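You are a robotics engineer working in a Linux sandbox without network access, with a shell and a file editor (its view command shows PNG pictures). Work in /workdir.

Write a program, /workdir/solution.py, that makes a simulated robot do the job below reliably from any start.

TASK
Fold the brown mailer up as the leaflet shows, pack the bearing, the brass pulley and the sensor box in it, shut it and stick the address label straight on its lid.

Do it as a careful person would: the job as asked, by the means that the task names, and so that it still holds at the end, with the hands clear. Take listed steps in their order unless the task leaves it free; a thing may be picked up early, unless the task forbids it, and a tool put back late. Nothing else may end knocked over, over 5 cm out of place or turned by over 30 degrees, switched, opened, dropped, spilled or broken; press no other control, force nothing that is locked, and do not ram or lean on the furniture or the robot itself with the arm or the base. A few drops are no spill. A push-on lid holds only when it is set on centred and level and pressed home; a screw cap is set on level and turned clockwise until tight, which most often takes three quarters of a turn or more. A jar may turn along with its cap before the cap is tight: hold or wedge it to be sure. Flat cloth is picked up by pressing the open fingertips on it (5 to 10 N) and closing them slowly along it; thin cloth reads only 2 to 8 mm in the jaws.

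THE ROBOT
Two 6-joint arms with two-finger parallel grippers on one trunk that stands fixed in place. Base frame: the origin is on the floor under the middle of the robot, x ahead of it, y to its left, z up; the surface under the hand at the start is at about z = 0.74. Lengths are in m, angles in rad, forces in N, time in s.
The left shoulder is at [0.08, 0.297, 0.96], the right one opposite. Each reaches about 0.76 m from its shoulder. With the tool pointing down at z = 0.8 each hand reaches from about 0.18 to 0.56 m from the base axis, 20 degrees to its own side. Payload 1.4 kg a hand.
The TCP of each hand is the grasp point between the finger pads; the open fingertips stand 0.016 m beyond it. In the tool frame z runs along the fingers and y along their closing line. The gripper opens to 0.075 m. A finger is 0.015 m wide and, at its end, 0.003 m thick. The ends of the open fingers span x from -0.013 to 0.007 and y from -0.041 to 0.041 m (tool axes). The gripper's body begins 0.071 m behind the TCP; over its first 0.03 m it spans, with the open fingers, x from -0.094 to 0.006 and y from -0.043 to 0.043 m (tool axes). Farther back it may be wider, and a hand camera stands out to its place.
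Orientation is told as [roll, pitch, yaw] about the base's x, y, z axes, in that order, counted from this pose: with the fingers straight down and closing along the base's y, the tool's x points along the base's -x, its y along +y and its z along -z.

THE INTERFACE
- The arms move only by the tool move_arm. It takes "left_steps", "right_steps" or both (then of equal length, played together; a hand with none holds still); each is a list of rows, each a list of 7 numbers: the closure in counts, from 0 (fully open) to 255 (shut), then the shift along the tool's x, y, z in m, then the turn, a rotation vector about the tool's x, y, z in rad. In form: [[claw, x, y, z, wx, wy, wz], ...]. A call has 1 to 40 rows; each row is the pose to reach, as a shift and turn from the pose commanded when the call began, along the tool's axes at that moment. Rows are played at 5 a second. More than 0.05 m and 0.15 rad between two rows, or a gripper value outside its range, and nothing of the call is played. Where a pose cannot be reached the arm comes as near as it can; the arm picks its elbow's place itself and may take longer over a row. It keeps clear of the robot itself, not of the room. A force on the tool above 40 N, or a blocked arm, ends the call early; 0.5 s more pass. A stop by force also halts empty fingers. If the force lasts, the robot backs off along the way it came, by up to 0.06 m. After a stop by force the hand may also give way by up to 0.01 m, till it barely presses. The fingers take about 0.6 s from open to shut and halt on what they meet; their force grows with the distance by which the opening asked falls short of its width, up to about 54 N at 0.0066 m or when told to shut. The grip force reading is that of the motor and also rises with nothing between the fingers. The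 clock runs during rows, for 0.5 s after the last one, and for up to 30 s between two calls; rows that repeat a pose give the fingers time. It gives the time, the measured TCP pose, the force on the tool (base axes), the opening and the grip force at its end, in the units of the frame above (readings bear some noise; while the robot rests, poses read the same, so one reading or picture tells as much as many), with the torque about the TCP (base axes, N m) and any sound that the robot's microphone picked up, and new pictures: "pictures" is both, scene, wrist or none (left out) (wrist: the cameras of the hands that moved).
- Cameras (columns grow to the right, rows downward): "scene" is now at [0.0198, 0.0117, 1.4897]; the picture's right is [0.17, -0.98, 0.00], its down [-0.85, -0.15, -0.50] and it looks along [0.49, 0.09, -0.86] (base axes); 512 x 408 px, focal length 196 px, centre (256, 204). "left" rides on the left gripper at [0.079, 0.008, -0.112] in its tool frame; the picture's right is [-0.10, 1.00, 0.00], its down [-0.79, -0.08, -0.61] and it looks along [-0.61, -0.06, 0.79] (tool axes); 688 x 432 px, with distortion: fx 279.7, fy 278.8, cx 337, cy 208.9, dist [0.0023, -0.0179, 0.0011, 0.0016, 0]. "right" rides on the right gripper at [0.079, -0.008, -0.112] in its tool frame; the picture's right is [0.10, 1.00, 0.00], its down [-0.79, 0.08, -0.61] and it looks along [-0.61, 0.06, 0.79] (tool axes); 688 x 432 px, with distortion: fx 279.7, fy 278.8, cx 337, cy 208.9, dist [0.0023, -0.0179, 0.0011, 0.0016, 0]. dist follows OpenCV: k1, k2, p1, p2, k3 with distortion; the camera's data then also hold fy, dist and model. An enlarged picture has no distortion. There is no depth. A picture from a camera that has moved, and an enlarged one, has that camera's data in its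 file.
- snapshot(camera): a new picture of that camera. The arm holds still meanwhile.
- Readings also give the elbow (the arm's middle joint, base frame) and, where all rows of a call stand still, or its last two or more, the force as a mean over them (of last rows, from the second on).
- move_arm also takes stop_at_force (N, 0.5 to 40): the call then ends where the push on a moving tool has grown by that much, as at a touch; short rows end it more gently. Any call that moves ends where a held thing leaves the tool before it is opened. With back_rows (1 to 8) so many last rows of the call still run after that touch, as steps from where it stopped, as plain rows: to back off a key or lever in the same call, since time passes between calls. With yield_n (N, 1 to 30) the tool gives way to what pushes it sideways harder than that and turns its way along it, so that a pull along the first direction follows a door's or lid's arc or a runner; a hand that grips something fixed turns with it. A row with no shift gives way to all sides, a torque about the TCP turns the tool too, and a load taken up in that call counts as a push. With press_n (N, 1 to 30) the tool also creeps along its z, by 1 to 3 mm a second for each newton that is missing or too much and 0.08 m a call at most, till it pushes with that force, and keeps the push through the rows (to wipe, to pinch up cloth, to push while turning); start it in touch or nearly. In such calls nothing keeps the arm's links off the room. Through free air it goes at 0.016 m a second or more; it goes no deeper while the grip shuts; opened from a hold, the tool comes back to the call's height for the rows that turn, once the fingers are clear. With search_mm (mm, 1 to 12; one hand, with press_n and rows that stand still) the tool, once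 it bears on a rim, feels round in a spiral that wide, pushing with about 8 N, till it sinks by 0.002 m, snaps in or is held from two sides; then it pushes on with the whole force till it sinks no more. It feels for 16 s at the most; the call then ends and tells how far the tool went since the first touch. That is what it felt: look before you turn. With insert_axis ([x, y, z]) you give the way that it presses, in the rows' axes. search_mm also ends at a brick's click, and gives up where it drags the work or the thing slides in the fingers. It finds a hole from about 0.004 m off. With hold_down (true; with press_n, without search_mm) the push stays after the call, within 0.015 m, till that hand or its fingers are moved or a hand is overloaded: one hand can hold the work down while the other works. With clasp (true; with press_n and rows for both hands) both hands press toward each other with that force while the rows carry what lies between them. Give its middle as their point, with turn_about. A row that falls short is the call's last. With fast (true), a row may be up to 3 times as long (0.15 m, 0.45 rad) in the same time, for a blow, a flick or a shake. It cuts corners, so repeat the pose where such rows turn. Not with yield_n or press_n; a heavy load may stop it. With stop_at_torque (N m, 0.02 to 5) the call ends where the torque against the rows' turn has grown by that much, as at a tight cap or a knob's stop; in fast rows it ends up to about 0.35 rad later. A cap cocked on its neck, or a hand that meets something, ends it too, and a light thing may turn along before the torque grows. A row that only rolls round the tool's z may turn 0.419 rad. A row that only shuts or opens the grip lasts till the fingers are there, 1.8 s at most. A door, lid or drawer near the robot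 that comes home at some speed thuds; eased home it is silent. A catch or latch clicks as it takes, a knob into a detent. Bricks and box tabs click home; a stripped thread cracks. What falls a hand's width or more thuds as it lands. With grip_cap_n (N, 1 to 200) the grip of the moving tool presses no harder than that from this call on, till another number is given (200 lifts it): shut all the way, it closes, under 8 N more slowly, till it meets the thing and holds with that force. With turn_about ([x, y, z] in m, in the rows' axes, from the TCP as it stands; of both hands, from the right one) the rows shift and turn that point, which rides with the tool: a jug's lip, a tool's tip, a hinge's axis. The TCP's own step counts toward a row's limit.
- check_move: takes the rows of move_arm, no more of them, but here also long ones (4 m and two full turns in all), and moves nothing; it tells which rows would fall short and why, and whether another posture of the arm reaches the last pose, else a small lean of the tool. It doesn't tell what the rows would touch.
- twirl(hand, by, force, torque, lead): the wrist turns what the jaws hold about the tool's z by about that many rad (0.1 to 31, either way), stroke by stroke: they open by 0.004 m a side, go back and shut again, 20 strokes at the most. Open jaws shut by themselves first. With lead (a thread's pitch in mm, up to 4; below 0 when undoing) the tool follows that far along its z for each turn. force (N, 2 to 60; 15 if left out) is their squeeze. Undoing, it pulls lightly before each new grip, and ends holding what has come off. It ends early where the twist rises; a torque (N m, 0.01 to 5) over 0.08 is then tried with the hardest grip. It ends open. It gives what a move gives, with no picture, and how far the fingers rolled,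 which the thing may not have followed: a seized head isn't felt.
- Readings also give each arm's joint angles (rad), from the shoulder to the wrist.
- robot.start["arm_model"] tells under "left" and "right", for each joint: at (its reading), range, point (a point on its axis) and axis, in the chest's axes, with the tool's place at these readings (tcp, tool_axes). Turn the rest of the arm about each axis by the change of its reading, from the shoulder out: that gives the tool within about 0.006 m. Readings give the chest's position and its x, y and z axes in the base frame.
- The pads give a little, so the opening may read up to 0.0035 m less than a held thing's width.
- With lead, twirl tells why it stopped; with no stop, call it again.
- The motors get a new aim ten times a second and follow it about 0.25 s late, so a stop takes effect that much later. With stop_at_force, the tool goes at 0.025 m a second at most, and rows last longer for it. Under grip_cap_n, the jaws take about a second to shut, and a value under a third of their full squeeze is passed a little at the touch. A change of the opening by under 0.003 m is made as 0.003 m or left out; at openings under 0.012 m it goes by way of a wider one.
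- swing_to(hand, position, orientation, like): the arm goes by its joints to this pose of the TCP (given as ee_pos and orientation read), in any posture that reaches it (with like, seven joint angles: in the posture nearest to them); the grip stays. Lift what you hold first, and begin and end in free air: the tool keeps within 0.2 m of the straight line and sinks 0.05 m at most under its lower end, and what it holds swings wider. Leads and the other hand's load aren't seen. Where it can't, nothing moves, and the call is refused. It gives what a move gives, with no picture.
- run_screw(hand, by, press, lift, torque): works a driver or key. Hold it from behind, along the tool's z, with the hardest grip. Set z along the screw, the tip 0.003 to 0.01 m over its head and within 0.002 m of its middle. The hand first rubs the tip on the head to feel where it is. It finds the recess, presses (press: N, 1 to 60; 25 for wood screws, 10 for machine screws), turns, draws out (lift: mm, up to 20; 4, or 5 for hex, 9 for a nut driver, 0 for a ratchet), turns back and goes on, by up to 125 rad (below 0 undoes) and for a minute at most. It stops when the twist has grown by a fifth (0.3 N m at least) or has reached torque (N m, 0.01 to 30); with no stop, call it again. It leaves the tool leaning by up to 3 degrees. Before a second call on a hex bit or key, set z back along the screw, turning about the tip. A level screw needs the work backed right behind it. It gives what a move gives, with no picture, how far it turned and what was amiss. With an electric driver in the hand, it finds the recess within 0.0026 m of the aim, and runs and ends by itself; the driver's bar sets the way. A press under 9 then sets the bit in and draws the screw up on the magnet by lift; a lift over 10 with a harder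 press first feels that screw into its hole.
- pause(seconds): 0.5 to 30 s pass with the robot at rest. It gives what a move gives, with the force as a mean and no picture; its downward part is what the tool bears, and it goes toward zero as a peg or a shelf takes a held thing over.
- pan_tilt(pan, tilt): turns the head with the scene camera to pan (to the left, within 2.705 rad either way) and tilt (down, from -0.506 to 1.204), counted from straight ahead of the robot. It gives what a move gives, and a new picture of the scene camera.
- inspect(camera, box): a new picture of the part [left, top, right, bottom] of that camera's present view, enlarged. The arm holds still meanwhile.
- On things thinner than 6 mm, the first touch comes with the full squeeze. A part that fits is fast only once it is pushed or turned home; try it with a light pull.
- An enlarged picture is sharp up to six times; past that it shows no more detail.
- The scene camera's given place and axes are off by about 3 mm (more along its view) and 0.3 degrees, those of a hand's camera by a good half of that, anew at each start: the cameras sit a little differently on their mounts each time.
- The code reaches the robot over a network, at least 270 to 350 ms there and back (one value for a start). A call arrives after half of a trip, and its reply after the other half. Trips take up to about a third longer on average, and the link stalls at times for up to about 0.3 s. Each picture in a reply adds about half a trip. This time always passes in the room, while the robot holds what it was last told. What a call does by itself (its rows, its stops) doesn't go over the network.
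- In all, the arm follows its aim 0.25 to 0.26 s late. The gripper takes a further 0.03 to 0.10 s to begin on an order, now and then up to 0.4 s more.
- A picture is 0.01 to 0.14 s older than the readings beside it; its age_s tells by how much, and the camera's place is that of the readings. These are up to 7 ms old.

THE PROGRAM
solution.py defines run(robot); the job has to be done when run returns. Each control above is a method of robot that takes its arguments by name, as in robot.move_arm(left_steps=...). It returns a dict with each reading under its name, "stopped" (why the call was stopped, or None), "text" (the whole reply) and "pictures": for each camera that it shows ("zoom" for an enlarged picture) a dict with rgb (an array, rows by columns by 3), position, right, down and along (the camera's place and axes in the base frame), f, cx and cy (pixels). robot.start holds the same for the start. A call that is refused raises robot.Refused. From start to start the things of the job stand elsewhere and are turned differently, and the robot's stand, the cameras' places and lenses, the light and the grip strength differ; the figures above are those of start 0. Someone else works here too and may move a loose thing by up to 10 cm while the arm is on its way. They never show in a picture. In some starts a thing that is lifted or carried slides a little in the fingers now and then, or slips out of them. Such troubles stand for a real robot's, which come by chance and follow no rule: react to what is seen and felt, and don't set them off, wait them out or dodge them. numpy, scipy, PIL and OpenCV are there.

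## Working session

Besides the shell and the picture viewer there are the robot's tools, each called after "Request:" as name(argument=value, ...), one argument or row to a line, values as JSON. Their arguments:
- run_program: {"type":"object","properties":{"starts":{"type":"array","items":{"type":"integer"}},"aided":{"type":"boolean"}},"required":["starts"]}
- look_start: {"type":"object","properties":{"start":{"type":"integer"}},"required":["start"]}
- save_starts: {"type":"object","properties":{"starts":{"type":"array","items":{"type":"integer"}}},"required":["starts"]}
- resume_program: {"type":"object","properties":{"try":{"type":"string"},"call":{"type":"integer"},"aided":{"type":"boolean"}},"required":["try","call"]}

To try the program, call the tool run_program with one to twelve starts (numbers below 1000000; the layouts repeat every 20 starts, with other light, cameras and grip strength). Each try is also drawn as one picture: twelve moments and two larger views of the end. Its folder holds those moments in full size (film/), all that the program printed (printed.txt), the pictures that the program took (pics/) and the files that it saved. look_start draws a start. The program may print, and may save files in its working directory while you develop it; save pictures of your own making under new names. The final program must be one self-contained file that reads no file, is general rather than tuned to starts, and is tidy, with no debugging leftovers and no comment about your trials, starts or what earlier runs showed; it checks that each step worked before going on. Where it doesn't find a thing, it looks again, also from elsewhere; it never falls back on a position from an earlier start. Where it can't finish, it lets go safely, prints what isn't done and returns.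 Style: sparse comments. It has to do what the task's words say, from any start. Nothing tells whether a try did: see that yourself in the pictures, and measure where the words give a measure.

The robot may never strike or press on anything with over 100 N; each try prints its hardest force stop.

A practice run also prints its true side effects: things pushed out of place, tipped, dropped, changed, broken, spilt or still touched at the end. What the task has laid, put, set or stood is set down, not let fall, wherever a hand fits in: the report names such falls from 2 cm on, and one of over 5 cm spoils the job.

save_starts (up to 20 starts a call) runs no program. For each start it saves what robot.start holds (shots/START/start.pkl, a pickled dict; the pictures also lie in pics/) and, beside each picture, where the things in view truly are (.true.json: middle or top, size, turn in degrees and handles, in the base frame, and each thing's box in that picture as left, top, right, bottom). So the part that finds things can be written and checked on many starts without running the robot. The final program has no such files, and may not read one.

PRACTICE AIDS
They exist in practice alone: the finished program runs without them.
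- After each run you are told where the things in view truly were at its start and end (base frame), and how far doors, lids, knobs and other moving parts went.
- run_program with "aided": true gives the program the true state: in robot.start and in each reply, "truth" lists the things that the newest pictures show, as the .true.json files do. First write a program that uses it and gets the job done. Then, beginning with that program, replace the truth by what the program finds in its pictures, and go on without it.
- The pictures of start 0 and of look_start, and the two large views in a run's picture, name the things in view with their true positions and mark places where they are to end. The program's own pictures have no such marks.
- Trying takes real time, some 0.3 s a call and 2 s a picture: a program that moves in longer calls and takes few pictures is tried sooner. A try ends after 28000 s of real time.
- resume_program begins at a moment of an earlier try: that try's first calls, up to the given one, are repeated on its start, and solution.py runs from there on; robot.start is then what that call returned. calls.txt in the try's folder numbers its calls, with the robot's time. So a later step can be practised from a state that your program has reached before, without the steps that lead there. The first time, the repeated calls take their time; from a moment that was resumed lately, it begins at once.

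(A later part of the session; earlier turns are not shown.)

Request:
run_program(
  starts=[110,107,108,114,116,104,121,122,123,125,126,129],
  aided=true,
)

```text
start 110: the program ran to its end; ended at 703 s after 272 calls; force stops 0; side effects: spares box right side is still touched; spares box right inner is still touched; picture: runs/093_start110/film.png
truly, at the start (base frame, m): brown mailer middle [0.374, 0.086, 0.741], turned 124.0 degrees; bearing middle [0.56, 0.428, 0.749], turned -11.0 degrees; brown mailer inside top [0.37, 0.084, 0.743], turned 124.0 degrees; brass pulley middle [0.284, 0.304, 0.753], turned 104.0 degrees; sensor box middle [0.511, 0.253, 0.753], turned -22.0 degrees; address label middle [0.566, -0.249, 0.815], turned -115.0 degrees; brown mailer left lid wing middle [0.3, -0.081, 0.741], turned to 0.0 degrees (shut 90.0, open 0.0); brown mailer lid middle [0.246, -0.001, 0.741], turned to -0.0 degrees (shut 90.0, open 0.0); brown mailer right inner wall middle [0.276, 0.23, 0.741], turned to 0.0 degrees (shut 90.0, open 0.0); brown mailer tuck flap middle [0.186, -0.042, 0.741], turned to -0.0 degrees (shut 90.0, open 0.0); brown mailer right wall top middle [0.292, 0.206, 0.741], turned to 0.0 degrees (shut 90.0, open 0.0); brown mailer right front ear middle [0.376, 0.218, 0.741], turned to -0.0 degrees (shut 90.0, open 0.0); brown mailer back wall middle [0.309, 0.042, 0.741], turned to -0.0 degrees (shut 90.0, open 0.0); brown mailer left back ear middle [0.371, -0.045, 0.741], turned to 0.0 degrees (shut 90.0, open 0.0); brown mailer right outer wall middle [0.309, 0.181, 0.741], turned to -0.0 degrees (shut 90.0, open 0.0); brown mailer right lid wing middle [0.191, 0.078, 0.741], turned to 0.0 degrees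 (shut 90.0, open 0.0)
truly, at the end (base frame, m): brown mailer middle [0.404, -0.012, 0.741], turned -89.0 degrees; bearing middle [0.56, 0.428, 0.749], turned -11.0 degrees; brown mailer inside top [0.408, -0.012, 0.743], turned -89.0 degrees; sensor box middle [0.559, 0.317, 0.753], turned 0.0 degrees; address label middle [0.566, -0.249, 0.815], turned -115.0 degrees; brown mailer right front ear middle [0.376, -0.097, 0.767], turned to 89.5 degrees (shut 90.0, open 0.0); brown mailer right wall top middle [0.405, -0.097, 0.795], turned to 80.1 degrees (shut 90.0, open 0.0); brown mailer right inner wall middle [0.405, -0.094, 0.77], turned to 100.3 degrees (shut 90.0, open 0.0); brown mailer right outer wall middle [0.405, -0.1, 0.768], turned to 90.0 degrees (shut 90.0, open 0.0); brown mailer right back ear middle [0.435, -0.097, 0.767], turned to 89.5 degrees (shut 90.0, open 0.0); brown mailer front wall middle [0.353, -0.012, 0.768], turned to 89.1 degrees (shut 90.0, open 0.0); brown mailer right lid wing middle [0.457, -0.107, 0.845], turned to 3.3 degrees (shut 90.0, open 0.0); brown mailer left lid wing middle [0.456, 0.085, 0.845], turned to 1.0 degrees (shut 90.0, open 0.0); brown mailer left wall top middle [0.403, 0.073, 0.795], turned to 79.7 degrees (shut 90.0, open 0.0); brown mailer back wall middle [0.456, -0.011, 0.768], turned to 89.1 degrees (shut 90.0, open 0.0); brown mailer lid middle [0.457, -0.011, 0.844], turned to 0.3 degrees (shut 90.0, open 0.0)
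truly, parts that move: brown mailer left lid wing turns from 90 (shut) to 0 (open) degrees: 0 at the start, 0 to 1.3 on the way, 1 at the end; brown mailer lid turns from 90 (shut) to 0 (open) degrees: -0 at the start, -4 to 6.6 on the way, 0.3 at the end; brown mailer right inner wall turns from 90 (shut) to 0 (open) degrees: 0 at the start, 0 to 110 on the way, 100.3 at the end; brown mailer tuck flap turns from 90 (shut) to 0 (open) degrees: -0 at the start, -0 to 0.2 on the way, 0.1 at the end; brown mailer right wall top turns from 90 (shut) to 0 (open) degrees: 0 at the start, 0 to 118.9 on the way, 80.1 at the end; brown mailer right front ear turns from 90 (shut) to 0 (open) degrees: -0 at the start, -4.8 to 170.2 on the way, 89.5 at the end; brown mailer back wall turns from 90 (shut) to 0 (open) degrees: -0 at the start, -0 to 147.2 on the way, 89.1 at the end; brown mailer left back ear turns from 90 (shut) to 0 (open) degrees: 0 at the start, -21.7 to 172 on the way, 89.4 at the end

start 107: the program ran to its end; ended at 718 s after 268 calls; force stops 1, the hardest at 40 N; side effects: spares box right side is still touched; spares box right inner is still touched; picture: runs/093_start107/film.png
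truly, at the start (base frame, m): brown mailer middle [0.345, -0.092, 0.741], turned 57.0 degrees; bearing middle [0.296, 0.19, 0.749], turned 116.0 degrees; brown mailer inside top [0.342, -0.09, 0.743], turned 57.0 degrees; brass pulley middle [0.367, 0.323, 0.753], turned -43.0 degrees; sensor box middle [0.546, 0.284, 0.753], turned 143.0 degrees; address label middle [0.501, -0.348, 0.815], turned -125.0 degrees; brown mailer back wall middle [0.279, -0.05, 0.741], turned to -0.0 degrees (shut 90.0, open 0.0); brown mailer left outer wall middle [0.283, -0.189, 0.741], turned to -0.0 degrees (shut 90.0, open 0.0); brown mailer left back ear middle [0.223, -0.141, 0.741], turned to 0.0 degrees (shut 90.0, open 0.0); brown mailer front wall middle [0.41, -0.134, 0.741], turned to 0.0 degrees (shut 90.0, open 0.0); brown mailer left wall top middle [0.267, -0.214, 0.741], turned to -0.0 degrees (shut 90.0, open 0.0); brown mailer left front ear middle [0.352, -0.224, 0.741], turned to -0.0 degrees (shut 90.0, open 0.0); brown mailer lid middle [0.215, -0.009, 0.741], turned to -0.0 degrees (shut 90.0, open 0.0); brown mailer right outer wall middle [0.407, 0.005, 0.741], turned to -0.0 degrees (shut 90.0, open 0.0); brown mailer right back ear middle [0.338, 0.04, 0.741], turned to 0.0 degrees (shut 90.0, open 0.0); brown mailer left inner wall middle [0.251, -0.238, 0.741], turned to 0.0 degrees (shut 90.0, open 0.0)
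truly, at the end (base frame, m): brown mailer middle [0.408, -0.006, 0.741], turned -89.0 degrees; brown mailer inside top [0.412, -0.006, 0.743], turned -89.0 degrees; sensor box middle [0.546, 0.284, 0.753], turned 143.0 degrees; address label middle [0.501, -0.348, 0.815], turned -125.0 degrees; brown mailer right front ear middle [0.379, -0.092, 0.767], turned to 89.5 degrees (shut 90.0, open 0.0); brown mailer right wall top middle [0.409, -0.091, 0.794], turned to 94.7 degrees (shut 90.0, open 0.0); brown mailer right inner wall middle [0.409, -0.088, 0.768], turned to 85.9 degrees (shut 90.0, open 0.0); brown mailer right outer wall middle [0.409, -0.095, 0.768], turned to 89.8 degrees (shut 90.0, open 0.0); brown mailer right back ear middle [0.438, -0.091, 0.767], turned to 89.5 degrees (shut 90.0, open 0.0); brown mailer front wall middle [0.356, -0.007, 0.768], turned to 89.3 degrees (shut 90.0, open 0.0); brown mailer right lid wing middle [0.461, -0.102, 0.845], turned to 1.7 degrees (shut 90.0, open 0.0); brown mailer left lid wing middle [0.459, 0.09, 0.845], turned to 1.1 degrees (shut 90.0, open 0.0); brown mailer left wall top middle [0.407, 0.079, 0.795], turned to 80.8 degrees (shut 90.0, open 0.0); brown mailer back wall middle [0.46, -0.006, 0.768], turned to 89.2 degrees (shut 90.0, open 0.0); brown mailer left outer wall middle [0.407, 0.082, 0.768], turned to 89.5 degrees (shut 90.0, open 0.0); brown mailer left front ear middle [0.377, 0.078, 0.767], turned to 89.4 degrees (shut 90.0, open 0.0)
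truly, parts that move: brown mailer back wall turns from 90 (shut) to 0 (open) degrees: -0 at the start, -0.1 to 147.2 on the way, 89.2 at the end; brown mailer left outer wall turns from 90 (shut) to 0 (open) degrees: -0 at the start, -1 to 90.6 on the way, 89.5 at the end; brown mailer left back ear turns from 90 (shut) to 0 (open) degrees: 0 at the start, -21.9 to 172 on the way, 89.4 at the end; brown mailer front wall turns from 90 (shut) to 0 (open) degrees: 0 at the start, 0 to 134.5 on the way, 89.3 at the end; brown mailer left wall top turns from 90 (shut) to 0 (open) degrees: -0 at the start, -0 to 121.8 on the way, 80.8 at the end; brown mailer left front ear turns from 90 (shut) to 0 (open) degrees: -0 at the start, -1.4 to 169.7 on the way, 89.4 at the end; brown mailer lid turns from 90 (shut) to 0 (open) degrees: -0 at the start, -4.3 to 7 on the way, 0.4 at the end; brown mailer right outer wall turns from 90 (shut) to 0 (open) degrees: -0 at the start, -9.1 to 90.5 on the way, 89.8 at the end

start 108: the program ran to its end; ended at 711 s after 290 calls; force stops 0; side effects: spares box right side is still touched; spares box right inner is still touched; picture: runs/093_start108/film.png
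truly, at the start (base frame, m): brown mailer middle [0.468, -0.035, 0.741], turned -59.0 degrees; bearing middle [0.593, 0.189, 0.749], turned -46.0 degrees; brown mailer inside top [0.471, -0.033, 0.743], turned -59.0 degrees; brass pulley middle [0.581, 0.311, 0.753], turned 48.0 degrees; sensor box middle [0.689, 0.276, 0.753], turned -101.0 degrees; address label middle [0.571, -0.355, 0.815], turned -59.0 degrees; brown mailer front wall middle [0.401, -0.074, 0.741], turned to 0.0 degrees (shut 90.0, open 0.0); brown mailer left front ear middle [0.347, 0.018, 0.741], turned to -0.0 degrees (shut 90.0, open 0.0); brown mailer right front ear middle [0.457, -0.166, 0.741], turned to -0.0 degrees (shut 90.0, open 0.0); brown mailer left outer wall middle [0.409, 0.064, 0.741], turned to -0.0 degrees (shut 90.0, open 0.0); brown mailer left wall top middle [0.394, 0.09, 0.741], turned to -0.0 degrees (shut 90.0, open 0.0); brown mailer right outer wall middle [0.527, -0.133, 0.741], turned to -0.0 degrees (shut 90.0, open 0.0); brown mailer left inner wall middle [0.379, 0.115, 0.741], turned to -0.0 degrees (shut 90.0, open 0.0); brown mailer right wall top middle [0.542, -0.159, 0.741], turned to -0.0 degrees (shut 90.0, open 0.0); brown mailer back wall middle [0.535, 0.006, 0.741], turned to -0.0 degrees (shut 90.0, open 0.0); brown mailer left back ear middle [0.479, 0.097, 0.741], turned to 0.0 degrees (shut 90.0, open 0.0)
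truly, at the end (base frame, m): brown mailer middle [0.405, -0.016, 0.741], turned -90.0 degrees; brown mailer inside top [0.409, -0.016, 0.743], turned -90.0 degrees; brass pulley middle [0.581, 0.311, 0.753], turned 48.0 degrees; sensor box middle [0.51, 0.4, 0.753], turned 179.0 degrees; address label middle [0.571, -0.355, 0.815], turned -59.0 degrees; brown mailer right front ear middle [0.376, -0.101, 0.767], turned to 89.8 degrees (shut 90.0, open 0.0); brown mailer right inner wall middle [0.405, -0.097, 0.769], turned to 95.3 degrees (shut 90.0, open 0.0); brown mailer right outer wall middle [0.405, -0.104, 0.768], turned to 90.4 degrees (shut 90.0, open 0.0); brown mailer right wall top middle [0.405, -0.1, 0.795], turned to 85.2 degrees (shut 90.0, open 0.0); brown mailer right back ear middle [0.435, -0.101, 0.767], turned to 89.8 degrees (shut 90.0, open 0.0); brown mailer front wall middle [0.353, -0.016, 0.768], turned to 89.2 degrees (shut 90.0, open 0.0); brown mailer right lid wing middle [0.459, -0.112, 0.845], turned to -2.5 degrees (shut 90.0, open 0.0); brown mailer left lid wing middle [0.456, 0.081, 0.845], turned to 1.0 degrees (shut 90.0, open 0.0); brown mailer back wall middle [0.456, -0.015, 0.768], turned to 89.1 degrees (shut 90.0, open 0.0); brown mailer left wall top middle [0.404, 0.069, 0.794], turned to 94.3 degrees (shut 90.0, open 0.0); brown mailer lid middle [0.457, -0.015, 0.844], turned to 0.5 degrees (shut 90.0, open 0.0)
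truly, parts that move: brown mailer front wall turns from 90 (shut) to 0 (open) degrees: 0 at the start, 0 to 137 on the way, 89.2 at the end; brown mailer left front ear turns from 90 (shut) to 0 (open) degrees: -0 at the start, -1.5 to 166.8 on the way, 89.4 at the end; brown mailer right front ear turns from 90 (shut) to 0 (open) degrees: -0 at the start, -7.9 to 168.7 on the way, 89.8 at the end; brown mailer left outer wall turns from 90 (shut) to 0 (open) degrees: -0 at the start, -0.1 to 90.6 on the way, 89.5 at the end; brown mailer left wall top turns from 90 (shut) to 0 (open) degrees: -0 at the start, -0 to 118.6 on the way, 94.3 at the end; brown mailer right outer wall turns from 90 (shut) to 0 (open) degrees: -0 at the start, -0 to 90.5 on the way, 90.4 at the end; brown mailer left inner wall turns from 90 (shut) to 0 (open) degrees: -0 at the start, -0 to 104.6 on the way, 84.9 at the end; brown mailer right wall top turns from 90 (shut) to 0 (open) degrees: -0 at the start, -0 to 119.1 on the way, 85.2 at the end

start 114: the program ran to its end; ended at 622 s after 240 calls; force stops 0; side effects: spares box right side is still touched; spares box right inner is still touched; picture: runs/093_start114/film.png
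truly, at the start (base frame, m): brown mailer middle [0.405, 0.072, 0.741], turned -100.0 degrees; bearing middle [0.554, 0.196, 0.749], turned 71.0 degrees; brown mailer inside top [0.409, 0.071, 0.743], turned -100.0 degrees; brass pulley middle [0.652, 0.13, 0.753], turned -85.0 degrees; sensor box middle [0.675, 0.307, 0.753], turned -151.0 degrees; address label middle [0.631, -0.308, 0.815], turned -91.0 degrees; brown mailer right front ear middle [0.311, -0.021, 0.741], turned to -0.0 degrees (shut 90.0, open 0.0); brown mailer right wall top middle [0.38, -0.071, 0.741], turned to -0.0 degrees (shut 90.0, open 0.0); brown mailer right inner wall middle [0.374, -0.1, 0.741], turned to 0.0 degrees (shut 90.0, open 0.0); brown mailer right outer wall middle [0.385, -0.042, 0.741], turned to -0.0 degrees (shut 90.0, open 0.0); brown mailer front wall middle [0.329, 0.085, 0.741], turned to 0.0 degrees (shut 90.0, open 0.0); brown mailer right back ear middle [0.462, -0.048, 0.741], turned to 0.0 degrees (shut 90.0, open 0.0); brown mailer back wall middle [0.482, 0.058, 0.741], turned to -0.0 degrees (shut 90.0, open 0.0); brown mailer left front ear middle [0.349, 0.191, 0.741], turned to -0.0 degrees (shut 90.0, open 0.0); brown mailer right lid wing middle [0.541, -0.05, 0.741], turned to 0.0 degrees (shut 90.0, open 0.0); brown mailer left outer wall middle [0.425, 0.185, 0.741], turned to -0.0 degrees (shut 90.0, open 0.0)
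truly, at the end (base frame, m): brown mailer middle [0.415, -0.011, 0.741], turned -90.0 degrees; brown mailer inside top [0.419, -0.011, 0.743], turned -90.0 degrees; brass pulley middle [0.491, 0.333, 0.753], turned -88.0 degrees; sensor box middle [0.675, 0.307, 0.753], turned -151.0 degrees; address label middle [0.631, -0.308, 0.815], turned -91.0 degrees; brown mailer right front ear middle [0.386, -0.096, 0.767], turned to 89.7 degrees (shut 90.0, open 0.0); brown mailer right wall top middle [0.416, -0.095, 0.795], turned to 84.6 degrees (shut 90.0, open 0.0); brown mailer right inner wall middle [0.416, -0.092, 0.769], turned to 95.9 degrees (shut 90.0, open 0.0); brown mailer right outer wall middle [0.416, -0.099, 0.768], turned to 90.3 degrees (shut 90.0, open 0.0); brown mailer right back ear middle [0.445, -0.096, 0.767], turned to 89.7 degrees (shut 90.0, open 0.0); brown mailer front wall middle [0.363, -0.011, 0.768], turned to 89.2 degrees (shut 90.0, open 0.0); brown mailer right lid wing middle [0.467, -0.106, 0.845], turned to 5.0 degrees (shut 90.0, open 0.0); brown mailer left lid wing middle [0.467, 0.086, 0.845], turned to 1.0 degrees (shut 90.0, open 0.0); brown mailer left wall top middle [0.415, 0.074, 0.795], turned to 80.6 degrees (shut 90.0, open 0.0); brown mailer back wall middle [0.467, -0.01, 0.768], turned to 89.2 degrees (shut 90.0, open 0.0); brown mailer lid middle [0.468, -0.01, 0.844], turned to 0.1 degrees (shut 90.0, open 0.0)
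truly, parts that move: brown mailer right front ear turns from 90 (shut) to 0 (open) degrees: -0 at the start, -4.7 to 171.9 on the way, 89.7 at the end; brown mailer right wall top turns from 90 (shut) to 0 (open) degrees: -0 at the start, -0 to 121.9 on the way, 84.6 at the end; brown mailer right inner wall turns from 90 (shut) to 0 (open) degrees: 0 at the start, 0 to 110.5 on the way, 95.9 at the end; brown mailer right outer wall turns from 90 (shut) to 0 (open) degrees: -0 at the start, -0 to 91.4 on the way, 90.3 at the end; brown mailer front wall turns from 90 (shut) to 0 (open) degrees: 0 at the start, 0 to 137.9 on the way, 89.2 at the end; brown mailer right back ear turns from 90 (shut) to 0 (open) degrees: 0 at the start, -18.8 to 159.6 on the way, 89.7 at the end; brown mailer back wall turns from 90 (shut) to 0 (open) degrees: -0 at the start, -0 to 145.8 on the way, 89.2 at the end; brown mailer left front ear turns from 90 (shut) to 0 (open) degrees: -0 at the start, -3.7 to 170.4 on the way, 89.4 at the end

start 116: the program ran to its end; ended at 761 s after 281 calls; force stops 0; side effects: spares box right side is still touched; spares box right inner is still touched; picture: runs/093_start116/film.png
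truly, at the start (base frame, m): brown mailer middle [0.447, 0.128, 0.741], turned 160.0 degrees; bearing middle [0.312, 0.413, 0.749], turned 55.0 degrees; brown mailer inside top [0.445, 0.124, 0.743], turned 160.0 degrees; brass pulley middle [0.397, 0.369, 0.753], turned -112.0 degrees; sensor box middle [0.495, 0.354, 0.753], turned -60.0 degrees; address label middle [0.407, -0.206, 0.815], turned -123.0 degrees; label feeder middle [0.444, -0.23, 0.777], turned -123.0 degrees; brown mailer right inner wall middle [0.284, 0.188, 0.741], turned to -0.0 degrees (shut 90.0, open 0.0); brown mailer right front ear middle [0.373, 0.237, 0.741], turned to -0.0 degrees (shut 90.0, open 0.0); brown mailer right wall top middle [0.311, 0.178, 0.741], turned to -0.0 degrees (shut 90.0, open 0.0); brown mailer right outer wall middle [0.339, 0.167, 0.741], turned to -0.0 degrees (shut 90.0, open 0.0); brown mailer right back ear middle [0.32, 0.093, 0.741], turned to 0.0 degrees (shut 90.0, open 0.0); brown mailer tuck flap middle [0.368, -0.085, 0.741], turned to -0.0 degrees (shut 90.0, open 0.0); brown mailer front wall middle [0.474, 0.201, 0.741], turned to 0.0 degrees (shut 90.0, open 0.0); brown mailer right lid wing middle [0.303, 0.015, 0.741], turned to 0.0 degrees (shut 90.0, open 0.0); brown mailer back wall middle [0.42, 0.054, 0.741], turned to -0.0 degrees (shut 90.0, open 0.0)
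truly, at the end (base frame, m): brown mailer middle [0.397, 0.085, 0.741], turned -89.0 degrees; brown mailer inside top [0.401, 0.085, 0.743], turned -89.0 degrees; sensor box middle [0.495, 0.354, 0.753], turned -60.0 degrees; address label middle [0.407, -0.206, 0.815], turned -123.0 degrees; brown mailer right front ear middle [0.369, 0.0, 0.767], turned to 89.5 degrees (shut 90.0, open 0.0); brown mailer right wall top middle [0.398, 0.0, 0.795], turned to 87.4 degrees (shut 90.0, open 0.0); brown mailer right inner wall middle [0.398, 0.003, 0.769], turned to 93.2 degrees (shut 90.0, open 0.0); brown mailer right outer wall middle [0.398, -0.003, 0.768], turned to 90.0 degrees (shut 90.0, open 0.0); brown mailer right back ear middle [0.428, 0.0, 0.767], turned to 89.5 degrees (shut 90.0, open 0.0); brown mailer front wall middle [0.345, 0.085, 0.768], turned to 89.3 degrees (shut 90.0, open 0.0); brown mailer right lid wing middle [0.452, -0.01, 0.845], turned to -1.8 degrees (shut 90.0, open 0.0); brown mailer left lid wing middle [0.448, 0.182, 0.845], turned to 1.0 degrees (shut 90.0, open 0.0); brown mailer left wall top middle [0.396, 0.17, 0.794], turned to 94.3 degrees (shut 90.0, open 0.0); brown mailer back wall middle [0.449, 0.086, 0.768], turned to 89.3 degrees (shut 90.0, open 0.0); brown mailer lid middle [0.45, 0.086, 0.844], turned to 0.3 degrees (shut 90.0, open 0.0); brown mailer left outer wall middle [0.396, 0.174, 0.768], turned to 89.5 degrees (shut 90.0, open 0.0)
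truly, parts that move: brown mailer right inner wall turns from 90 (shut) to 0 (open) degrees: -0 at the start, -1.6 to 110.2 on the way, 93.2 at the end; brown mailer right front ear turns from 90 (shut) to 0 (open) degrees: -0 at the start, -5.5 to 172 on the way, 89.5 at the end; brown mailer right wall top turns from 90 (shut) to 0 (open) degrees: -0 at the start, -0 to 114.3 on the way, 87.4 at the end; brown mailer right outer wall turns from 90 (shut) to 0 (open) degrees: -0 at the start, -0 to 91.2 on the way, 90 at the end; brown mailer right back ear turns from 90 (shut) to 0 (open) degrees: 0 at the start, -21.6 to 161 on the way, 89.5 at the end; brown mailer tuck flap turns from 90 (shut) to 0 (open) degrees: -0 at the start, -0 to 0.2 on the way, 0.2 at the end; brown mailer front wall turns from 90 (shut) to 0 (open) degrees: 0 at the start, 0 to 137 on the way, 89.3 at the end; brown mailer right lid wing turns from 90 (shut) to 0 (open) degrees: 0 at the start, -28.4 to 47.9 on the way, -1.8 at the end

start 104: the program ran to its end; ended at 741 s after 296 calls; force stops 1, the hardest at 40 N; side effects: spares box right side is still touched; spares box right inner is still touched; picture: runs/093_start104/film.png
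truly, at the start (base frame, m): brown mailer middle [0.414, 0.144, 0.741], turned -146.0 degrees; bearing middle [0.24, 0.222, 0.749], turned 39.0 degrees; brown mailer inside top [0.416, 0.141, 0.743], turned -146.0 degrees; brass pulley middle [0.338, 0.364, 0.753], turned -146.0 degrees; sensor box middle [0.463, 0.383, 0.753], turned -165.0 degrees; address label middle [0.395, -0.251, 0.815], turned -87.0 degrees; brown mailer right inner wall middle [0.27, 0.046, 0.741], turned to -0.0 degrees (shut 90.0, open 0.0); brown mailer right wall top middle [0.294, 0.063, 0.741], turned to -0.0 degrees (shut 90.0, open 0.0); brown mailer right outer wall middle [0.319, 0.08, 0.741], turned to -0.0 degrees (shut 90.0, open 0.0); brown mailer right back ear middle [0.368, 0.021, 0.741], turned to 0.0 degrees (shut 90.0, open 0.0); brown mailer front wall middle [0.37, 0.209, 0.741], turned to 0.0 degrees (shut 90.0, open 0.0); brown mailer right front ear middle [0.282, 0.147, 0.741], turned to -0.0 degrees (shut 90.0, open 0.0); brown mailer right lid wing middle [0.422, -0.038, 0.741], turned to 0.0 degrees (shut 90.0, open 0.0); brown mailer left front ear middle [0.459, 0.268, 0.741], turned to -0.0 degrees (shut 90.0, open 0.0); brown mailer back wall middle [0.458, 0.08, 0.741], turned to -0.0 degrees (shut 90.0, open 0.0); brown mailer lid middle [0.501, 0.017, 0.741], turned to -0.0 degrees (shut 90.0, open 0.0)
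truly, at the end (base frame, m): brown mailer middle [0.404, 0.039, 0.741], turned -90.0 degrees; brown mailer inside top [0.408, 0.039, 0.743], turned -90.0 degrees; sensor box middle [0.5, 0.428, 0.753], turned 179.0 degrees; address label middle [0.395, -0.251, 0.815], turned -87.0 degrees; brown mailer right front ear middle [0.375, -0.046, 0.767], turned to 89.8 degrees (shut 90.0, open 0.0); brown mailer right wall top middle [0.404, -0.045, 0.794], turned to 91.6 degrees (shut 90.0, open 0.0); brown mailer right inner wall middle [0.404, -0.042, 0.768], turned to 89.0 degrees (shut 90.0, open 0.0); brown mailer right outer wall middle [0.404, -0.049, 0.768], turned to 90.4 degrees (shut 90.0, open 0.0); brown mailer right back ear middle [0.434, -0.046, 0.767], turned to 89.8 degrees (shut 90.0, open 0.0); brown mailer front wall middle [0.352, 0.039, 0.768], turned to 89.1 degrees (shut 90.0, open 0.0); brown mailer right lid wing middle [0.457, -0.057, 0.845], turned to -1.6 degrees (shut 90.0, open 0.0); brown mailer left lid wing middle [0.456, 0.135, 0.845], turned to 1.0 degrees (shut 90.0, open 0.0); brown mailer left wall top middle [0.404, 0.125, 0.795], turned to 80.5 degrees (shut 90.0, open 0.0); brown mailer back wall middle [0.456, 0.039, 0.768], turned to 89.1 degrees (shut 90.0, open 0.0); brown mailer left outer wall middle [0.404, 0.128, 0.768], turned to 89.5 degrees (shut 90.0, open 0.0); brown mailer lid middle [0.457, 0.039, 0.844], turned to 0.3 degrees (shut 90.0, open 0.0)
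truly, parts that move: brown mailer right inner wall turns from 90 (shut) to 0 (open) degrees: -0 at the start, -1.2 to 110 on the way, 89 at the end; brown mailer right wall top turns from 90 (shut) to 0 (open) degrees: -0 at the start, -0 to 114.2 on the way, 91.6 at the end; brown mailer right outer wall turns from 90 (shut) to 0 (open) degrees: -0 at the start, -0 to 90.6 on the way, 90.4 at the end; brown mailer right back ear turns from 90 (shut) to 0 (open) degrees: 0 at the start, -20.8 to 159.5 on the way, 89.8 at the end; brown mailer front wall turns from 90 (shut) to 0 (open) degrees: 0 at the start, 0 to 136.9 on the way, 89.1 at the end; brown mailer right front ear turns from 90 (shut) to 0 (open) degrees: -0 at the start, -3.9 to 170.8 on the way, 89.8 at the end; brown mailer right lid wing turns from 90 (shut) to 0 (open) degrees: 0 at the start, -28.2 to 47.7 on the way, -1.6 at the end; brown mailer left front ear turns from 90 (shut) to 0 (open) degrees: -0 at the start, -1.4 to 168.5 on the way, 89.4 at the end

start 121: the program ran to its end; ended at 714 s after 283 calls; force stops 0; side effects: spares box right side is still touched; spares box right inner is still touched; picture: runs/093_start121/film.png
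truly, at the start (base frame, m): brown mailer middle [0.371, -0.027, 0.741], turned -99.0 degrees; bearing middle [0.399, 0.262, 0.749], turned -117.0 degrees; brown mailer inside top [0.375, -0.028, 0.743], turned -99.0 degrees; brass pulley middle [0.486, 0.278, 0.753], turned -111.0 degrees; sensor box middle [0.547, 0.114, 0.753], turned 149.0 degrees; address label middle [0.46, -0.329, 0.815], turned -91.0 degrees; brown mailer left inner wall middle [0.399, 0.144, 0.741], turned to -0.0 degrees (shut 90.0, open 0.0); brown mailer left wall top middle [0.394, 0.116, 0.741], turned to -0.0 degrees (shut 90.0, open 0.0); brown mailer left front ear middle [0.313, 0.091, 0.741], turned to -0.0 degrees (shut 90.0, open 0.0); brown mailer left outer wall middle [0.389, 0.086, 0.741], turned to -0.0 degrees (shut 90.0, open 0.0); brown mailer left back ear middle [0.464, 0.066, 0.741], turned to 0.0 degrees (shut 90.0, open 0.0); brown mailer front wall middle [0.294, -0.015, 0.741], turned to 0.0 degrees (shut 90.0, open 0.0); brown mailer left lid wing middle [0.54, 0.043, 0.741], turned to 0.0 degrees (shut 90.0, open 0.0); label feeder middle [0.504, -0.33, 0.777], turned -91.0 degrees; brown mailer back wall middle [0.448, -0.04, 0.741], turned to -0.0 degrees (shut 90.0, open 0.0); brown mailer right inner wall middle [0.343, -0.199, 0.741], turned to -0.0 degrees (shut 90.0, open 0.0)
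truly, at the end (base frame, m): brown mailer middle [0.408, -0.008, 0.742], turned -89.0 degrees; brown mailer inside top [0.412, -0.008, 0.743], turned -89.0 degrees; brass pulley middle [0.486, 0.278, 0.753], turned -111.0 degrees; sensor box middle [0.501, 0.39, 0.753], turned -180.0 degrees; address label middle [0.46, -0.329, 0.815], turned -91.0 degrees; brown mailer right front ear middle [0.379, -0.094, 0.767], turned to 89.5 degrees (shut 90.0, open 0.0); brown mailer right wall top middle [0.409, -0.093, 0.795], turned to 84.5 degrees (shut 90.0, open 0.0); brown mailer right inner wall middle [0.409, -0.09, 0.769], turned to 96.0 degrees (shut 90.0, open 0.0); brown mailer right outer wall middle [0.409, -0.097, 0.768], turned to 89.9 degrees (shut 90.0, open 0.0); brown mailer right back ear middle [0.438, -0.093, 0.767], turned to 89.5 degrees (shut 90.0, open 0.0); brown mailer front wall middle [0.356, -0.009, 0.768], turned to 89.2 degrees (shut 90.0, open 0.0); brown mailer right lid wing middle [0.463, -0.104, 0.845], turned to -3.8 degrees (shut 90.0, open 0.0); brown mailer left lid wing middle [0.46, 0.088, 0.845], turned to 0.7 degrees (shut 90.0, open 0.0); brown mailer left wall top middle [0.407, 0.077, 0.795], turned to 80.3 degrees (shut 90.0, open 0.0); brown mailer back wall middle [0.46, -0.008, 0.768], turned to 89.2 degrees (shut 90.0, open 0.0); brown mailer left outer wall middle [0.407, 0.08, 0.768], turned to 89.5 degrees (shut 90.0, open 0.0)
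truly, parts that move: brown mailer left inner wall turns from 90 (shut) to 0 (open) degrees: -0 at the start, -0 to 102.7 on the way, 98.8 at the end; brown mailer left wall top turns from 90 (shut) to 0 (open) degrees: -0 at the start, -0 to 118 on the way, 80.3 at the end; brown mailer left front ear turns from 90 (shut) to 0 (open) degrees: -0 at the start, -1.4 to 166.5 on the way, 89.4 at the end; brown mailer left outer wall turns from 90 (shut) to 0 (open) degrees: -0 at the start, -0.1 to 90.6 on the way, 89.5 at the end; brown mailer left back ear turns from 90 (shut) to 0 (open) degrees: 0 at the start, -24.2 to 172 on the way, 89.4 at the end; brown mailer front wall turns from 90 (shut) to 0 (open) degrees: 0 at the start, 0 to 136.8 on the way, 89.2 at the end; brown mailer left lid wing turns from 90 (shut) to 0 (open) degrees: 0 at the start, 0 to 0.9 on the way, 0.7 at the end; brown mailer back wall turns from 90 (shut) to 0 (open) degrees: -0 at the start, -0 to 148.1 on the way, 89.2 at the end

start 122: the program ran to its end; ended at 882 s after 346 calls; force stops 1, the hardest at 40 N; side effects: spares box right side is still touched; spares box right inner is still touched; picture: runs/093_start122/film.png
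truly, at the start (base frame, m): brown mailer middle [0.414, 0.085, 0.741], turned 118.0 degrees; bearing middle [0.618, 0.146, 0.749], turned 36.0 degrees; brown mailer inside top [0.41, 0.083, 0.743], turned 118.0 degrees; brass pulley middle [0.481, 0.241, 0.753], turned -58.0 degrees; sensor box middle [0.449, 0.343, 0.753], turned 84.0 degrees; address label middle [0.565, -0.356, 0.815], turned -106.0 degrees; brown mailer tuck flap middle [0.214, -0.024, 0.741], turned to -0.0 degrees (shut 90.0, open 0.0); brown mailer left lid wing middle [0.323, -0.074, 0.741], turned to 0.0 degrees (shut 90.0, open 0.0); brown mailer lid middle [0.278, 0.011, 0.741], turned to -0.0 degrees (shut 90.0, open 0.0); brown mailer right inner wall middle [0.331, 0.237, 0.741], turned to 0.0 degrees (shut 90.0, open 0.0); brown mailer right wall top middle [0.345, 0.212, 0.741], turned to -0.0 degrees (shut 90.0, open 0.0); brown mailer right outer wall middle [0.359, 0.186, 0.741], turned to -0.0 degrees (shut 90.0, open 0.0); brown mailer right back ear middle [0.295, 0.142, 0.741], turned to 0.0 degrees (shut 90.0, open 0.0); brown mailer left back ear middle [0.398, -0.046, 0.741], turned to 0.0 degrees (shut 90.0, open 0.0); brown mailer back wall middle [0.345, 0.047, 0.741], turned to -0.0 degrees (shut 90.0, open 0.0); brown mailer right front ear middle [0.43, 0.215, 0.741], turned to -0.0 degrees (shut 90.0, open 0.0)
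truly, at the end (base frame, m): brown mailer middle [0.406, -0.016, 0.741], turned -89.0 degrees; brown mailer inside top [0.41, -0.016, 0.743], turned -89.0 degrees; brass pulley middle [0.557, 0.292, 0.753], turned -60.0 degrees; sensor box middle [0.449, 0.343, 0.753], turned 84.0 degrees; address label middle [0.565, -0.356, 0.815], turned -106.0 degrees; brown mailer right front ear middle [0.378, -0.102, 0.767], turned to 89.6 degrees (shut 90.0, open 0.0); brown mailer right wall top middle [0.407, -0.101, 0.794], turned to 90.8 degrees (shut 90.0, open 0.0); brown mailer right inner wall middle [0.407, -0.098, 0.769], turned to 89.8 degrees (shut 90.0, open 0.0); brown mailer right outer wall middle [0.407, -0.104, 0.768], turned to 90.1 degrees (shut 90.0, open 0.0); brown mailer right back ear middle [0.437, -0.101, 0.767], turned to 89.6 degrees (shut 90.0, open 0.0); brown mailer front wall middle [0.355, -0.017, 0.768], turned to 89.8 degrees (shut 90.0, open 0.0); brown mailer right lid wing middle [0.46, -0.112, 0.845], turned to 1.7 degrees (shut 90.0, open 0.0); brown mailer left lid wing middle [0.458, 0.081, 0.845], turned to 1.0 degrees (shut 90.0, open 0.0); brown mailer left wall top middle [0.405, 0.069, 0.795], turned to 80.5 degrees (shut 90.0, open 0.0); brown mailer back wall middle [0.458, -0.016, 0.768], turned to 89.2 degrees (shut 90.0, open 0.0); brown mailer left outer wall middle [0.405, 0.072, 0.768], turned to 89.5 degrees (shut 90.0, open 0.0)
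truly, parts that move: brown mailer tuck flap turns from 90 (shut) to 0 (open) degrees: -0 at the start, -0 to 0.2 on the way, 0.1 at the end; brown mailer left lid wing turns from 90 (shut) to 0 (open) degrees: 0 at the start, 0 to 1.3 on the way, 1 at the end; brown mailer lid turns from 90 (shut) to 0 (open) degrees: -0 at the start, -3.5 to 6.5 on the way, -0.1 at the end; brown mailer right inner wall turns from 90 (shut) to 0 (open) degrees: 0 at the start, 0 to 120.2 on the way, 89.8 at the end; brown mailer right wall top turns from 90 (shut) to 0 (open) degrees: -0 at the start, -0 to 121.6 on the way, 90.8 at the end; brown mailer right outer wall turns from 90 (shut) to 0 (open) degrees: -0 at the start, -0.1 to 90.5 on the way, 90.1 at the end; brown mailer right back ear turns from 90 (shut) to 0 (open) degrees: 0 at the start, -21.4 to 160.3 on the way, 89.6 at the end; brown mailer left back ear turns from 90 (shut) to 0 (open) degrees: 0 at the start, -21.4 to 172 on the way, 89.5 at the end

start 123: the program ran to its end; ended at 682 s after 252 calls; force stops 0; side effects: spares box right side is still touched; spares box right inner is still touched; picture: runs/093_start123/film.png
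truly, at the start (base frame, m): brown mailer middle [0.346, 0.071, 0.741], turned -114.0 degrees; bearing middle [0.548, 0.307, 0.749], turned -101.0 degrees; brown mailer inside top [0.35, 0.07, 0.743], turned -114.0 degrees; brass pulley middle [0.403, 0.308, 0.753], turned -56.0 degrees; sensor box middle [0.528, 0.426, 0.753], turned 89.0 degrees; address label middle [0.527, -0.27, 0.815], turned -124.0 degrees; brown mailer right outer wall middle [0.299, -0.034, 0.741], turned to -0.0 degrees (shut 90.0, open 0.0); brown mailer right wall top middle [0.287, -0.061, 0.741], turned to -0.0 degrees (shut 90.0, open 0.0); brown mailer right front ear middle [0.232, 0.005, 0.741], turned to -0.0 degrees (shut 90.0, open 0.0); brown mailer right inner wall middle [0.275, -0.087, 0.741], turned to -0.0 degrees (shut 90.0, open 0.0); brown mailer right back ear middle [0.372, -0.058, 0.741], turned to 0.0 degrees (shut 90.0, open 0.0); brown mailer front wall middle [0.275, 0.103, 0.741], turned to 0.0 degrees (shut 90.0, open 0.0); brown mailer back wall middle [0.418, 0.039, 0.741], turned to -0.0 degrees (shut 90.0, open 0.0); brown mailer right lid wing middle [0.449, -0.08, 0.741], turned to 0.0 degrees (shut 90.0, open 0.0); brown mailer left front ear middle [0.32, 0.2, 0.741], turned to -0.0 degrees (shut 90.0, open 0.0); brown mailer lid middle [0.487, 0.008, 0.741], turned to -0.0 degrees (shut 90.0, open 0.0)
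truly, at the end (base frame, m): brown mailer middle [0.4, -0.02, 0.741], turned -90.0 degrees; bearing middle [0.548, 0.307, 0.749], turned -101.0 degrees; brown mailer inside top [0.404, -0.02, 0.743], turned -90.0 degrees; sensor box middle [0.528, 0.426, 0.753], turned 89.0 degrees; address label middle [0.527, -0.27, 0.815], turned -124.0 degrees; brown mailer right front ear middle [0.371, -0.105, 0.767], turned to 89.8 degrees (shut 90.0, open 0.0); brown mailer right wall top middle [0.401, -0.105, 0.795], turned to 81.2 degrees (shut 90.0, open 0.0); brown mailer right inner wall middle [0.401, -0.102, 0.77], turned to 99.3 degrees (shut 90.0, open 0.0); brown mailer right outer wall middle [0.401, -0.108, 0.768], turned to 90.4 degrees (shut 90.0, open 0.0); brown mailer right back ear middle [0.43, -0.105, 0.767], turned to 89.8 degrees (shut 90.0, open 0.0); brown mailer front wall middle [0.348, -0.021, 0.768], turned to 89.2 degrees (shut 90.0, open 0.0); brown mailer right lid wing middle [0.454, -0.116, 0.845], turned to -2.5 degrees (shut 90.0, open 0.0); brown mailer left lid wing middle [0.451, 0.076, 0.845], turned to 1.0 degrees (shut 90.0, open 0.0); brown mailer back wall middle [0.452, -0.02, 0.768], turned to 89.2 degrees (shut 90.0, open 0.0); brown mailer left wall top middle [0.399, 0.065, 0.794], turned to 94.3 degrees (shut 90.0, open 0.0); brown mailer lid middle [0.452, -0.02, 0.844], turned to 0.6 degrees (shut 90.0, open 0.0)
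truly, parts that move: brown mailer right outer wall turns from 90 (shut) to 0 (open) degrees: -0 at the start, -0 to 90.5 on the way, 90.4 at the end; brown mailer right wall top turns from 90 (shut) to 0 (open) degrees: -0 at the start, -0 to 112.6 on the way, 81.2 at the end; brown mailer right front ear turns from 90 (shut) to 0 (open) degrees: -0 at the start, -4.7 to 170.9 on the way, 89.8 at the end; brown mailer right inner wall turns from 90 (shut) to 0 (open) degrees: -0 at the start, -0.8 to 104.6 on the way, 99.3 at the end; brown mailer right back ear turns from 90 (shut) to 0 (open) degrees: 0 at the start, -22.5 to 163.9 on the way, 89.8 at the end; brown mailer front wall turns from 90 (shut) to 0 (open) degrees: 0 at the start, 0 to 136.9 on the way, 89.2 at the end; brown mailer back wall turns from 90 (shut) to 0 (open) degrees: -0 at the start, -0 to 147.5 on the way, 89.2 at the end; brown mailer right lid wing turns from 90 (shut) to 0 (open) degrees: 0 at the start, -28.5 to 47.9 on the way, -2.5 at the end

start 125: the program ran to its end; ended at 685 s after 270 calls; force stops 0; side effects: spares box right side is still touched; spares box right inner is still touched; picture: runs/093_start125/film.png
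truly, at the start (base frame, m): brown mailer middle [0.458, -0.097, 0.741], turned -55.0 degrees; bearing middle [0.674, 0.143, 0.749], turned -14.0 degrees; brown mailer inside top [0.461, -0.095, 0.743], turned -55.0 degrees; brass pulley middle [0.557, 0.192, 0.753], turned 25.0 degrees; sensor box middle [0.469, 0.202, 0.753], turned -81.0 degrees; address label middle [0.599, -0.495, 0.815], turned -60.0 degrees; brown mailer front wall middle [0.394, -0.141, 0.741], turned to 0.0 degrees (shut 90.0, open 0.0); brown mailer left front ear middle [0.334, -0.052, 0.741], turned to -0.0 degrees (shut 90.0, open 0.0); brown mailer right front ear middle [0.456, -0.229, 0.741], turned to -0.0 degrees (shut 90.0, open 0.0); brown mailer left outer wall middle [0.392, -0.002, 0.741], turned to -0.0 degrees (shut 90.0, open 0.0); brown mailer left wall top middle [0.375, 0.022, 0.741], turned to -0.0 degrees (shut 90.0, open 0.0); brown mailer left inner wall middle [0.359, 0.046, 0.741], turned to -0.0 degrees (shut 90.0, open 0.0); brown mailer right outer wall middle [0.523, -0.191, 0.741], turned to -0.0 degrees (shut 90.0, open 0.0); brown mailer back wall middle [0.522, -0.052, 0.741], turned to -0.0 degrees (shut 90.0, open 0.0); brown mailer right wall top middle [0.54, -0.216, 0.741], turned to -0.0 degrees (shut 90.0, open 0.0); brown mailer left back ear middle [0.46, 0.035, 0.741], turned to 0.0 degrees (shut 90.0, open 0.0)
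truly, at the end (base frame, m): brown mailer middle [0.406, -0.015, 0.742], turned -90.0 degrees; brown mailer inside top [0.41, -0.015, 0.743], turned -90.0 degrees; sensor box middle [0.51, 0.317, 0.753], turned 0.0 degrees; address label middle [0.599, -0.495, 0.815], turned -60.0 degrees; brown mailer right front ear middle [0.376, -0.1, 0.767], turned to 89.5 degrees (shut 90.0, open 0.0); brown mailer right wall top middle [0.406, -0.1, 0.795], turned to 85.4 degrees (shut 90.0, open 0.0); brown mailer right inner wall middle [0.406, -0.097, 0.769], turned to 95.1 degrees (shut 90.0, open 0.0); brown mailer right outer wall middle [0.406, -0.104, 0.768], turned to 90.0 degrees (shut 90.0, open 0.0); brown mailer right back ear middle [0.435, -0.1, 0.767], turned to 89.5 degrees (shut 90.0, open 0.0); brown mailer front wall middle [0.354, -0.015, 0.768], turned to 89.3 degrees (shut 90.0, open 0.0); brown mailer right lid wing middle [0.459, -0.112, 0.845], turned to -2.1 degrees (shut 90.0, open 0.0); brown mailer left lid wing middle [0.459, 0.081, 0.845], turned to 0.9 degrees (shut 90.0, open 0.0); brown mailer left wall top middle [0.407, 0.07, 0.795], turned to 80.9 degrees (shut 90.0, open 0.0); brown mailer back wall middle [0.458, -0.015, 0.768], turned to 89.2 degrees (shut 90.0, open 0.0); brown mailer lid middle [0.459, -0.016, 0.844], turned to 0.3 degrees (shut 90.0, open 0.0); brown mailer left outer wall middle [0.407, 0.073, 0.768], turned to 89.5 degrees (shut 90.0, open 0.0)
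truly, parts that move: brown mailer front wall turns from 90 (shut) to 0 (open) degrees: 0 at the start, 0 to 137.1 on the way, 89.3 at the end; brown mailer left front ear turns from 90 (shut) to 0 (open) degrees: -0 at the start, -1.4 to 167.6 on the way, 89.4 at the end; brown mailer right front ear turns from 90 (shut) to 0 (open) degrees: -0 at the start, -3 to 172 on the way, 89.5 at the end; brown mailer left outer wall turns from 90 (shut) to 0 (open) degrees: -0 at the start, -0.3 to 90.6 on the way, 89.5 at the end; brown mailer left wall top turns from 90 (shut) to 0 (open) degrees: -0 at the start, -0 to 122.4 on the way, 80.9 at the end; brown mailer left inner wall turns from 90 (shut) to 0 (open) degrees: -0 at the start, -0 to 101.9 on the way, 98.2 at the end; brown mailer right outer wall turns from 90 (shut) to 0 (open) degrees: -0 at the start, -0 to 90.7 on the way, 90 at the end; brown mailer back wall turns from 90 (shut) to 0 (open) degrees: -0 at the start, -0 to 146.9 on the way, 89.2 at the end

start 126: the program ran to its end; ended at 753 s after 299 calls; force stops 0; side effects: spares box right side is still touched; spares box right inner is still touched; picture: runs/093_start126/film.png
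truly, at the start (base frame, m): brown mailer middle [0.325, -0.153, 0.741], turned -30.0 degrees; bearing middle [0.208, 0.188, 0.749], turned -131.0 degrees; brown mailer inside top [0.327, -0.15, 0.743], turned -30.0 degrees; brass pulley middle [0.488, 0.132, 0.753], turned 132.0 degrees; sensor box middle [0.344, 0.209, 0.753], turned -94.0 degrees; address label middle [0.289, -0.435, 0.815], turned -121.0 degrees; brown mailer right front ear middle [0.379, -0.274, 0.741], turned to -0.0 degrees (shut 90.0, open 0.0); brown mailer right outer wall middle [0.424, -0.212, 0.741], turned to -0.0 degrees (shut 90.0, open 0.0); brown mailer front wall middle [0.286, -0.221, 0.741], turned to 0.0 degrees (shut 90.0, open 0.0); brown mailer right wall top middle [0.45, -0.227, 0.741], turned to -0.0 degrees (shut 90.0, open 0.0); brown mailer right inner wall middle [0.475, -0.241, 0.741], turned to -0.0 degrees (shut 90.0, open 0.0); brown mailer right back ear middle [0.456, -0.142, 0.741], turned to 0.0 degrees (shut 90.0, open 0.0); brown mailer left lid wing middle [0.32, 0.029, 0.741], turned to 0.0 degrees (shut 90.0, open 0.0); brown mailer back wall middle [0.365, -0.086, 0.741], turned to -0.0 degrees (shut 90.0, open 0.0); label feeder middle [0.327, -0.457, 0.777], turned -121.0 degrees; brown mailer left back ear middle [0.271, -0.033, 0.741], turned to 0.0 degrees (shut 90.0, open 0.0)
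truly, at the end (base frame, m): brown mailer middle [0.405, -0.008, 0.741], turned -90.0 degrees; brown mailer inside top [0.409, -0.008, 0.743], turned -90.0 degrees; sensor box middle [0.505, 0.317, 0.753], turned 180.0 degrees; brown mailer right front ear middle [0.376, -0.093, 0.767], turned to 89.8 degrees (shut 90.0, open 0.0); brown mailer right wall top middle [0.405, -0.093, 0.795], turned to 84.6 degrees (shut 90.0, open 0.0); brown mailer right inner wall middle [0.405, -0.09, 0.769], turned to 96.0 degrees (shut 90.0, open 0.0); brown mailer right outer wall middle [0.405, -0.096, 0.768], turned to 90.4 degrees (shut 90.0, open 0.0); brown mailer right back ear middle [0.435, -0.093, 0.767], turned to 89.8 degrees (shut 90.0, open 0.0); brown mailer front wall middle [0.353, -0.009, 0.768], turned to 89.2 degrees (shut 90.0, open 0.0); brown mailer right lid wing middle [0.459, -0.104, 0.845], turned to -0.9 degrees (shut 90.0, open 0.0); brown mailer left lid wing middle [0.457, 0.088, 0.845], turned to 1.0 degrees (shut 90.0, open 0.0); brown mailer left wall top middle [0.405, 0.077, 0.794], turned to 94.2 degrees (shut 90.0, open 0.0); brown mailer back wall middle [0.457, -0.008, 0.768], turned to 89.2 degrees (shut 90.0, open 0.0); brown mailer left outer wall middle [0.405, 0.08, 0.768], turned to 89.5 degrees (shut 90.0, open 0.0); brown mailer lid middle [0.458, -0.008, 0.844], turned to 0.3 degrees (shut 90.0, open 0.0); brown mailer left front ear middle [0.375, 0.077, 0.767], turned to 89.4 degrees (shut 90.0, open 0.0)
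truly, parts that move: brown mailer right front ear turns from 90 (shut) to 0 (open) degrees: -0 at the start, -12.1 to 163.4 on the way, 89.8 at the end; brown mailer right outer wall turns from 90 (shut) to 0 (open) degrees: -0 at the start, -0 to 90.6 on the way, 90.4 at the end; brown mailer front wall turns from 90 (shut) to 0 (open) degrees: 0 at the start, 0 to 137.4 on the way, 89.2 at the end; brown mailer right wall top turns from 90 (shut) to 0 (open) degrees: -0 at the start, -0 to 120.9 on the way, 84.6 at the end; brown mailer right inner wall turns from 90 (shut) to 0 (open) degrees: -0 at the start, -0 to 118.3 on the way, 96 at the end; brown mailer right back ear turns from 90 (shut) to 0 (open) degrees: 0 at the start, -21.1 to 156 on the way, 89.8 at the end; brown mailer left lid wing turns from 90 (shut) to 0 (open) degrees: 0 at the start, 0 to 1.3 on the way, 1 at the end; brown mailer back wall turns from 90 (shut) to 0 (open) degrees: -0 at the start, -0 to 147 on the way, 89.2 at the end

start 129: the program ran to its end; ended at 646 s after 238 calls; force stops 1, the hardest at 40 N; side effects: none; picture: runs/093_start129/film.png
truly, at the start (base frame, m): brown mailer middle [0.269, -0.191, 0.741], turned -70.0 degrees; bearing middle [0.401, 0.04, 0.749], turned -127.0 degrees; brown mailer inside top [0.273, -0.19, 0.743], turned -70.0 degrees; brass pulley middle [0.376, 0.17, 0.753], turned -142.0 degrees; sensor box middle [0.233, 0.256, 0.753], turned -110.0 degrees; address label middle [0.443, -0.44, 0.815], turned -113.0 degrees; brown mailer left inner wall middle [0.209, -0.028, 0.741], turned to -0.0 degrees (shut 90.0, open 0.0); brown mailer left back ear middle [0.304, -0.064, 0.741], turned to 0.0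 degrees (shut 90.0, open 0.0); brown mailer left wall top middle [0.219, -0.055, 0.741], turned to -0.0 degrees (shut 90.0, open 0.0); brown mailer left outer wall middle [0.23, -0.083, 0.741], turned to -0.0 degrees (shut 90.0, open 0.0); brown mailer left lid wing middle [0.382, -0.047, 0.741], turned to 0.0 degrees (shut 90.0, open 0.0); brown mailer right outer wall middle [0.309, -0.299, 0.741], turned to -0.0 degrees (shut 90.0, open 0.0); brown mailer left front ear middle [0.16, -0.117, 0.741], turned to -0.0 degrees (shut 90.0, open 0.0); brown mailer right wall top middle [0.319, -0.327, 0.741], turned to -0.0 degrees (shut 90.0, open 0.0); brown mailer right back ear middle [0.378, -0.265, 0.741], turned to 0.0 degrees (shut 90.0, open 0.0); brown mailer right front ear middle [0.234, -0.318, 0.741], turned to -0.0 degrees (shut 90.0, open 0.0)
truly, at the end (base frame, m): brown mailer middle [0.298, -0.003, 0.742], turned -84.0 degrees; brown mailer inside top [0.302, -0.003, 0.743], turned -84.0 degrees; brass pulley middle [0.444, 0.343, 0.753], turned -142.0 degrees; sensor box middle [0.233, 0.256, 0.753], turned -110.0 degrees; address label middle [0.443, -0.44, 0.815], turned -113.0 degrees; label feeder middle [0.484, -0.457, 0.777], turned -113.0 degrees; brown mailer left inner wall middle [0.282, 0.17, 0.743], turned to -0.0 degrees (shut 90.0, open 0.0); brown mailer right inner wall middle [0.315, -0.176, 0.742], turned to 0.1 degrees (shut 90.0, open 0.0); brown mailer left wall top middle [0.284, 0.141, 0.742], turned to 1.0 degrees (shut 90.0, open 0.0); brown mailer right wall top middle [0.312, -0.147, 0.742], turned to 0.3 degrees (shut 90.0, open 0.0)
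truly, parts that move: brown mailer left inner wall turns from 90 (shut) to 0 (open) degrees: -0 at the start, -0 to -0 on the way, -0 at the end; brown mailer left back ear turns from 90 (shut) to 0 (open) degrees: 0 at the start, 0 to 3.7 on the way, 1.3 at the end; brown mailer left wall top turns from 90 (shut) to 0 (open) degrees: -0 at the start, -0 to 1 on the way, 1 at the end; brown mailer left outer wall turns from 90 (shut) to 0 (open) degrees: -0 at the start, -0.1 to 4.1 on the way, 0.6 at the end; brown mailer left lid wing turns from 90 (shut) to 0 (open) degrees: 0 at the start, 0 to 0.1 on the way, 0.1 at the end; brown mailer right outer wall turns from 90 (shut) to 0 (open) degrees: -0 at the start, -0 to 0.6 on the way, 0 at the end; brown mailer left front ear turns from 90 (shut) to 0 (open) degrees: -0 at the start, -0.1 to 0.5 on the way, -0.1 at the end; brown mailer right wall top turns from 90 (shut) to 0 (open) degrees: -0 at the start, -0 to 0.5 on the way, 0.3 at the end
```

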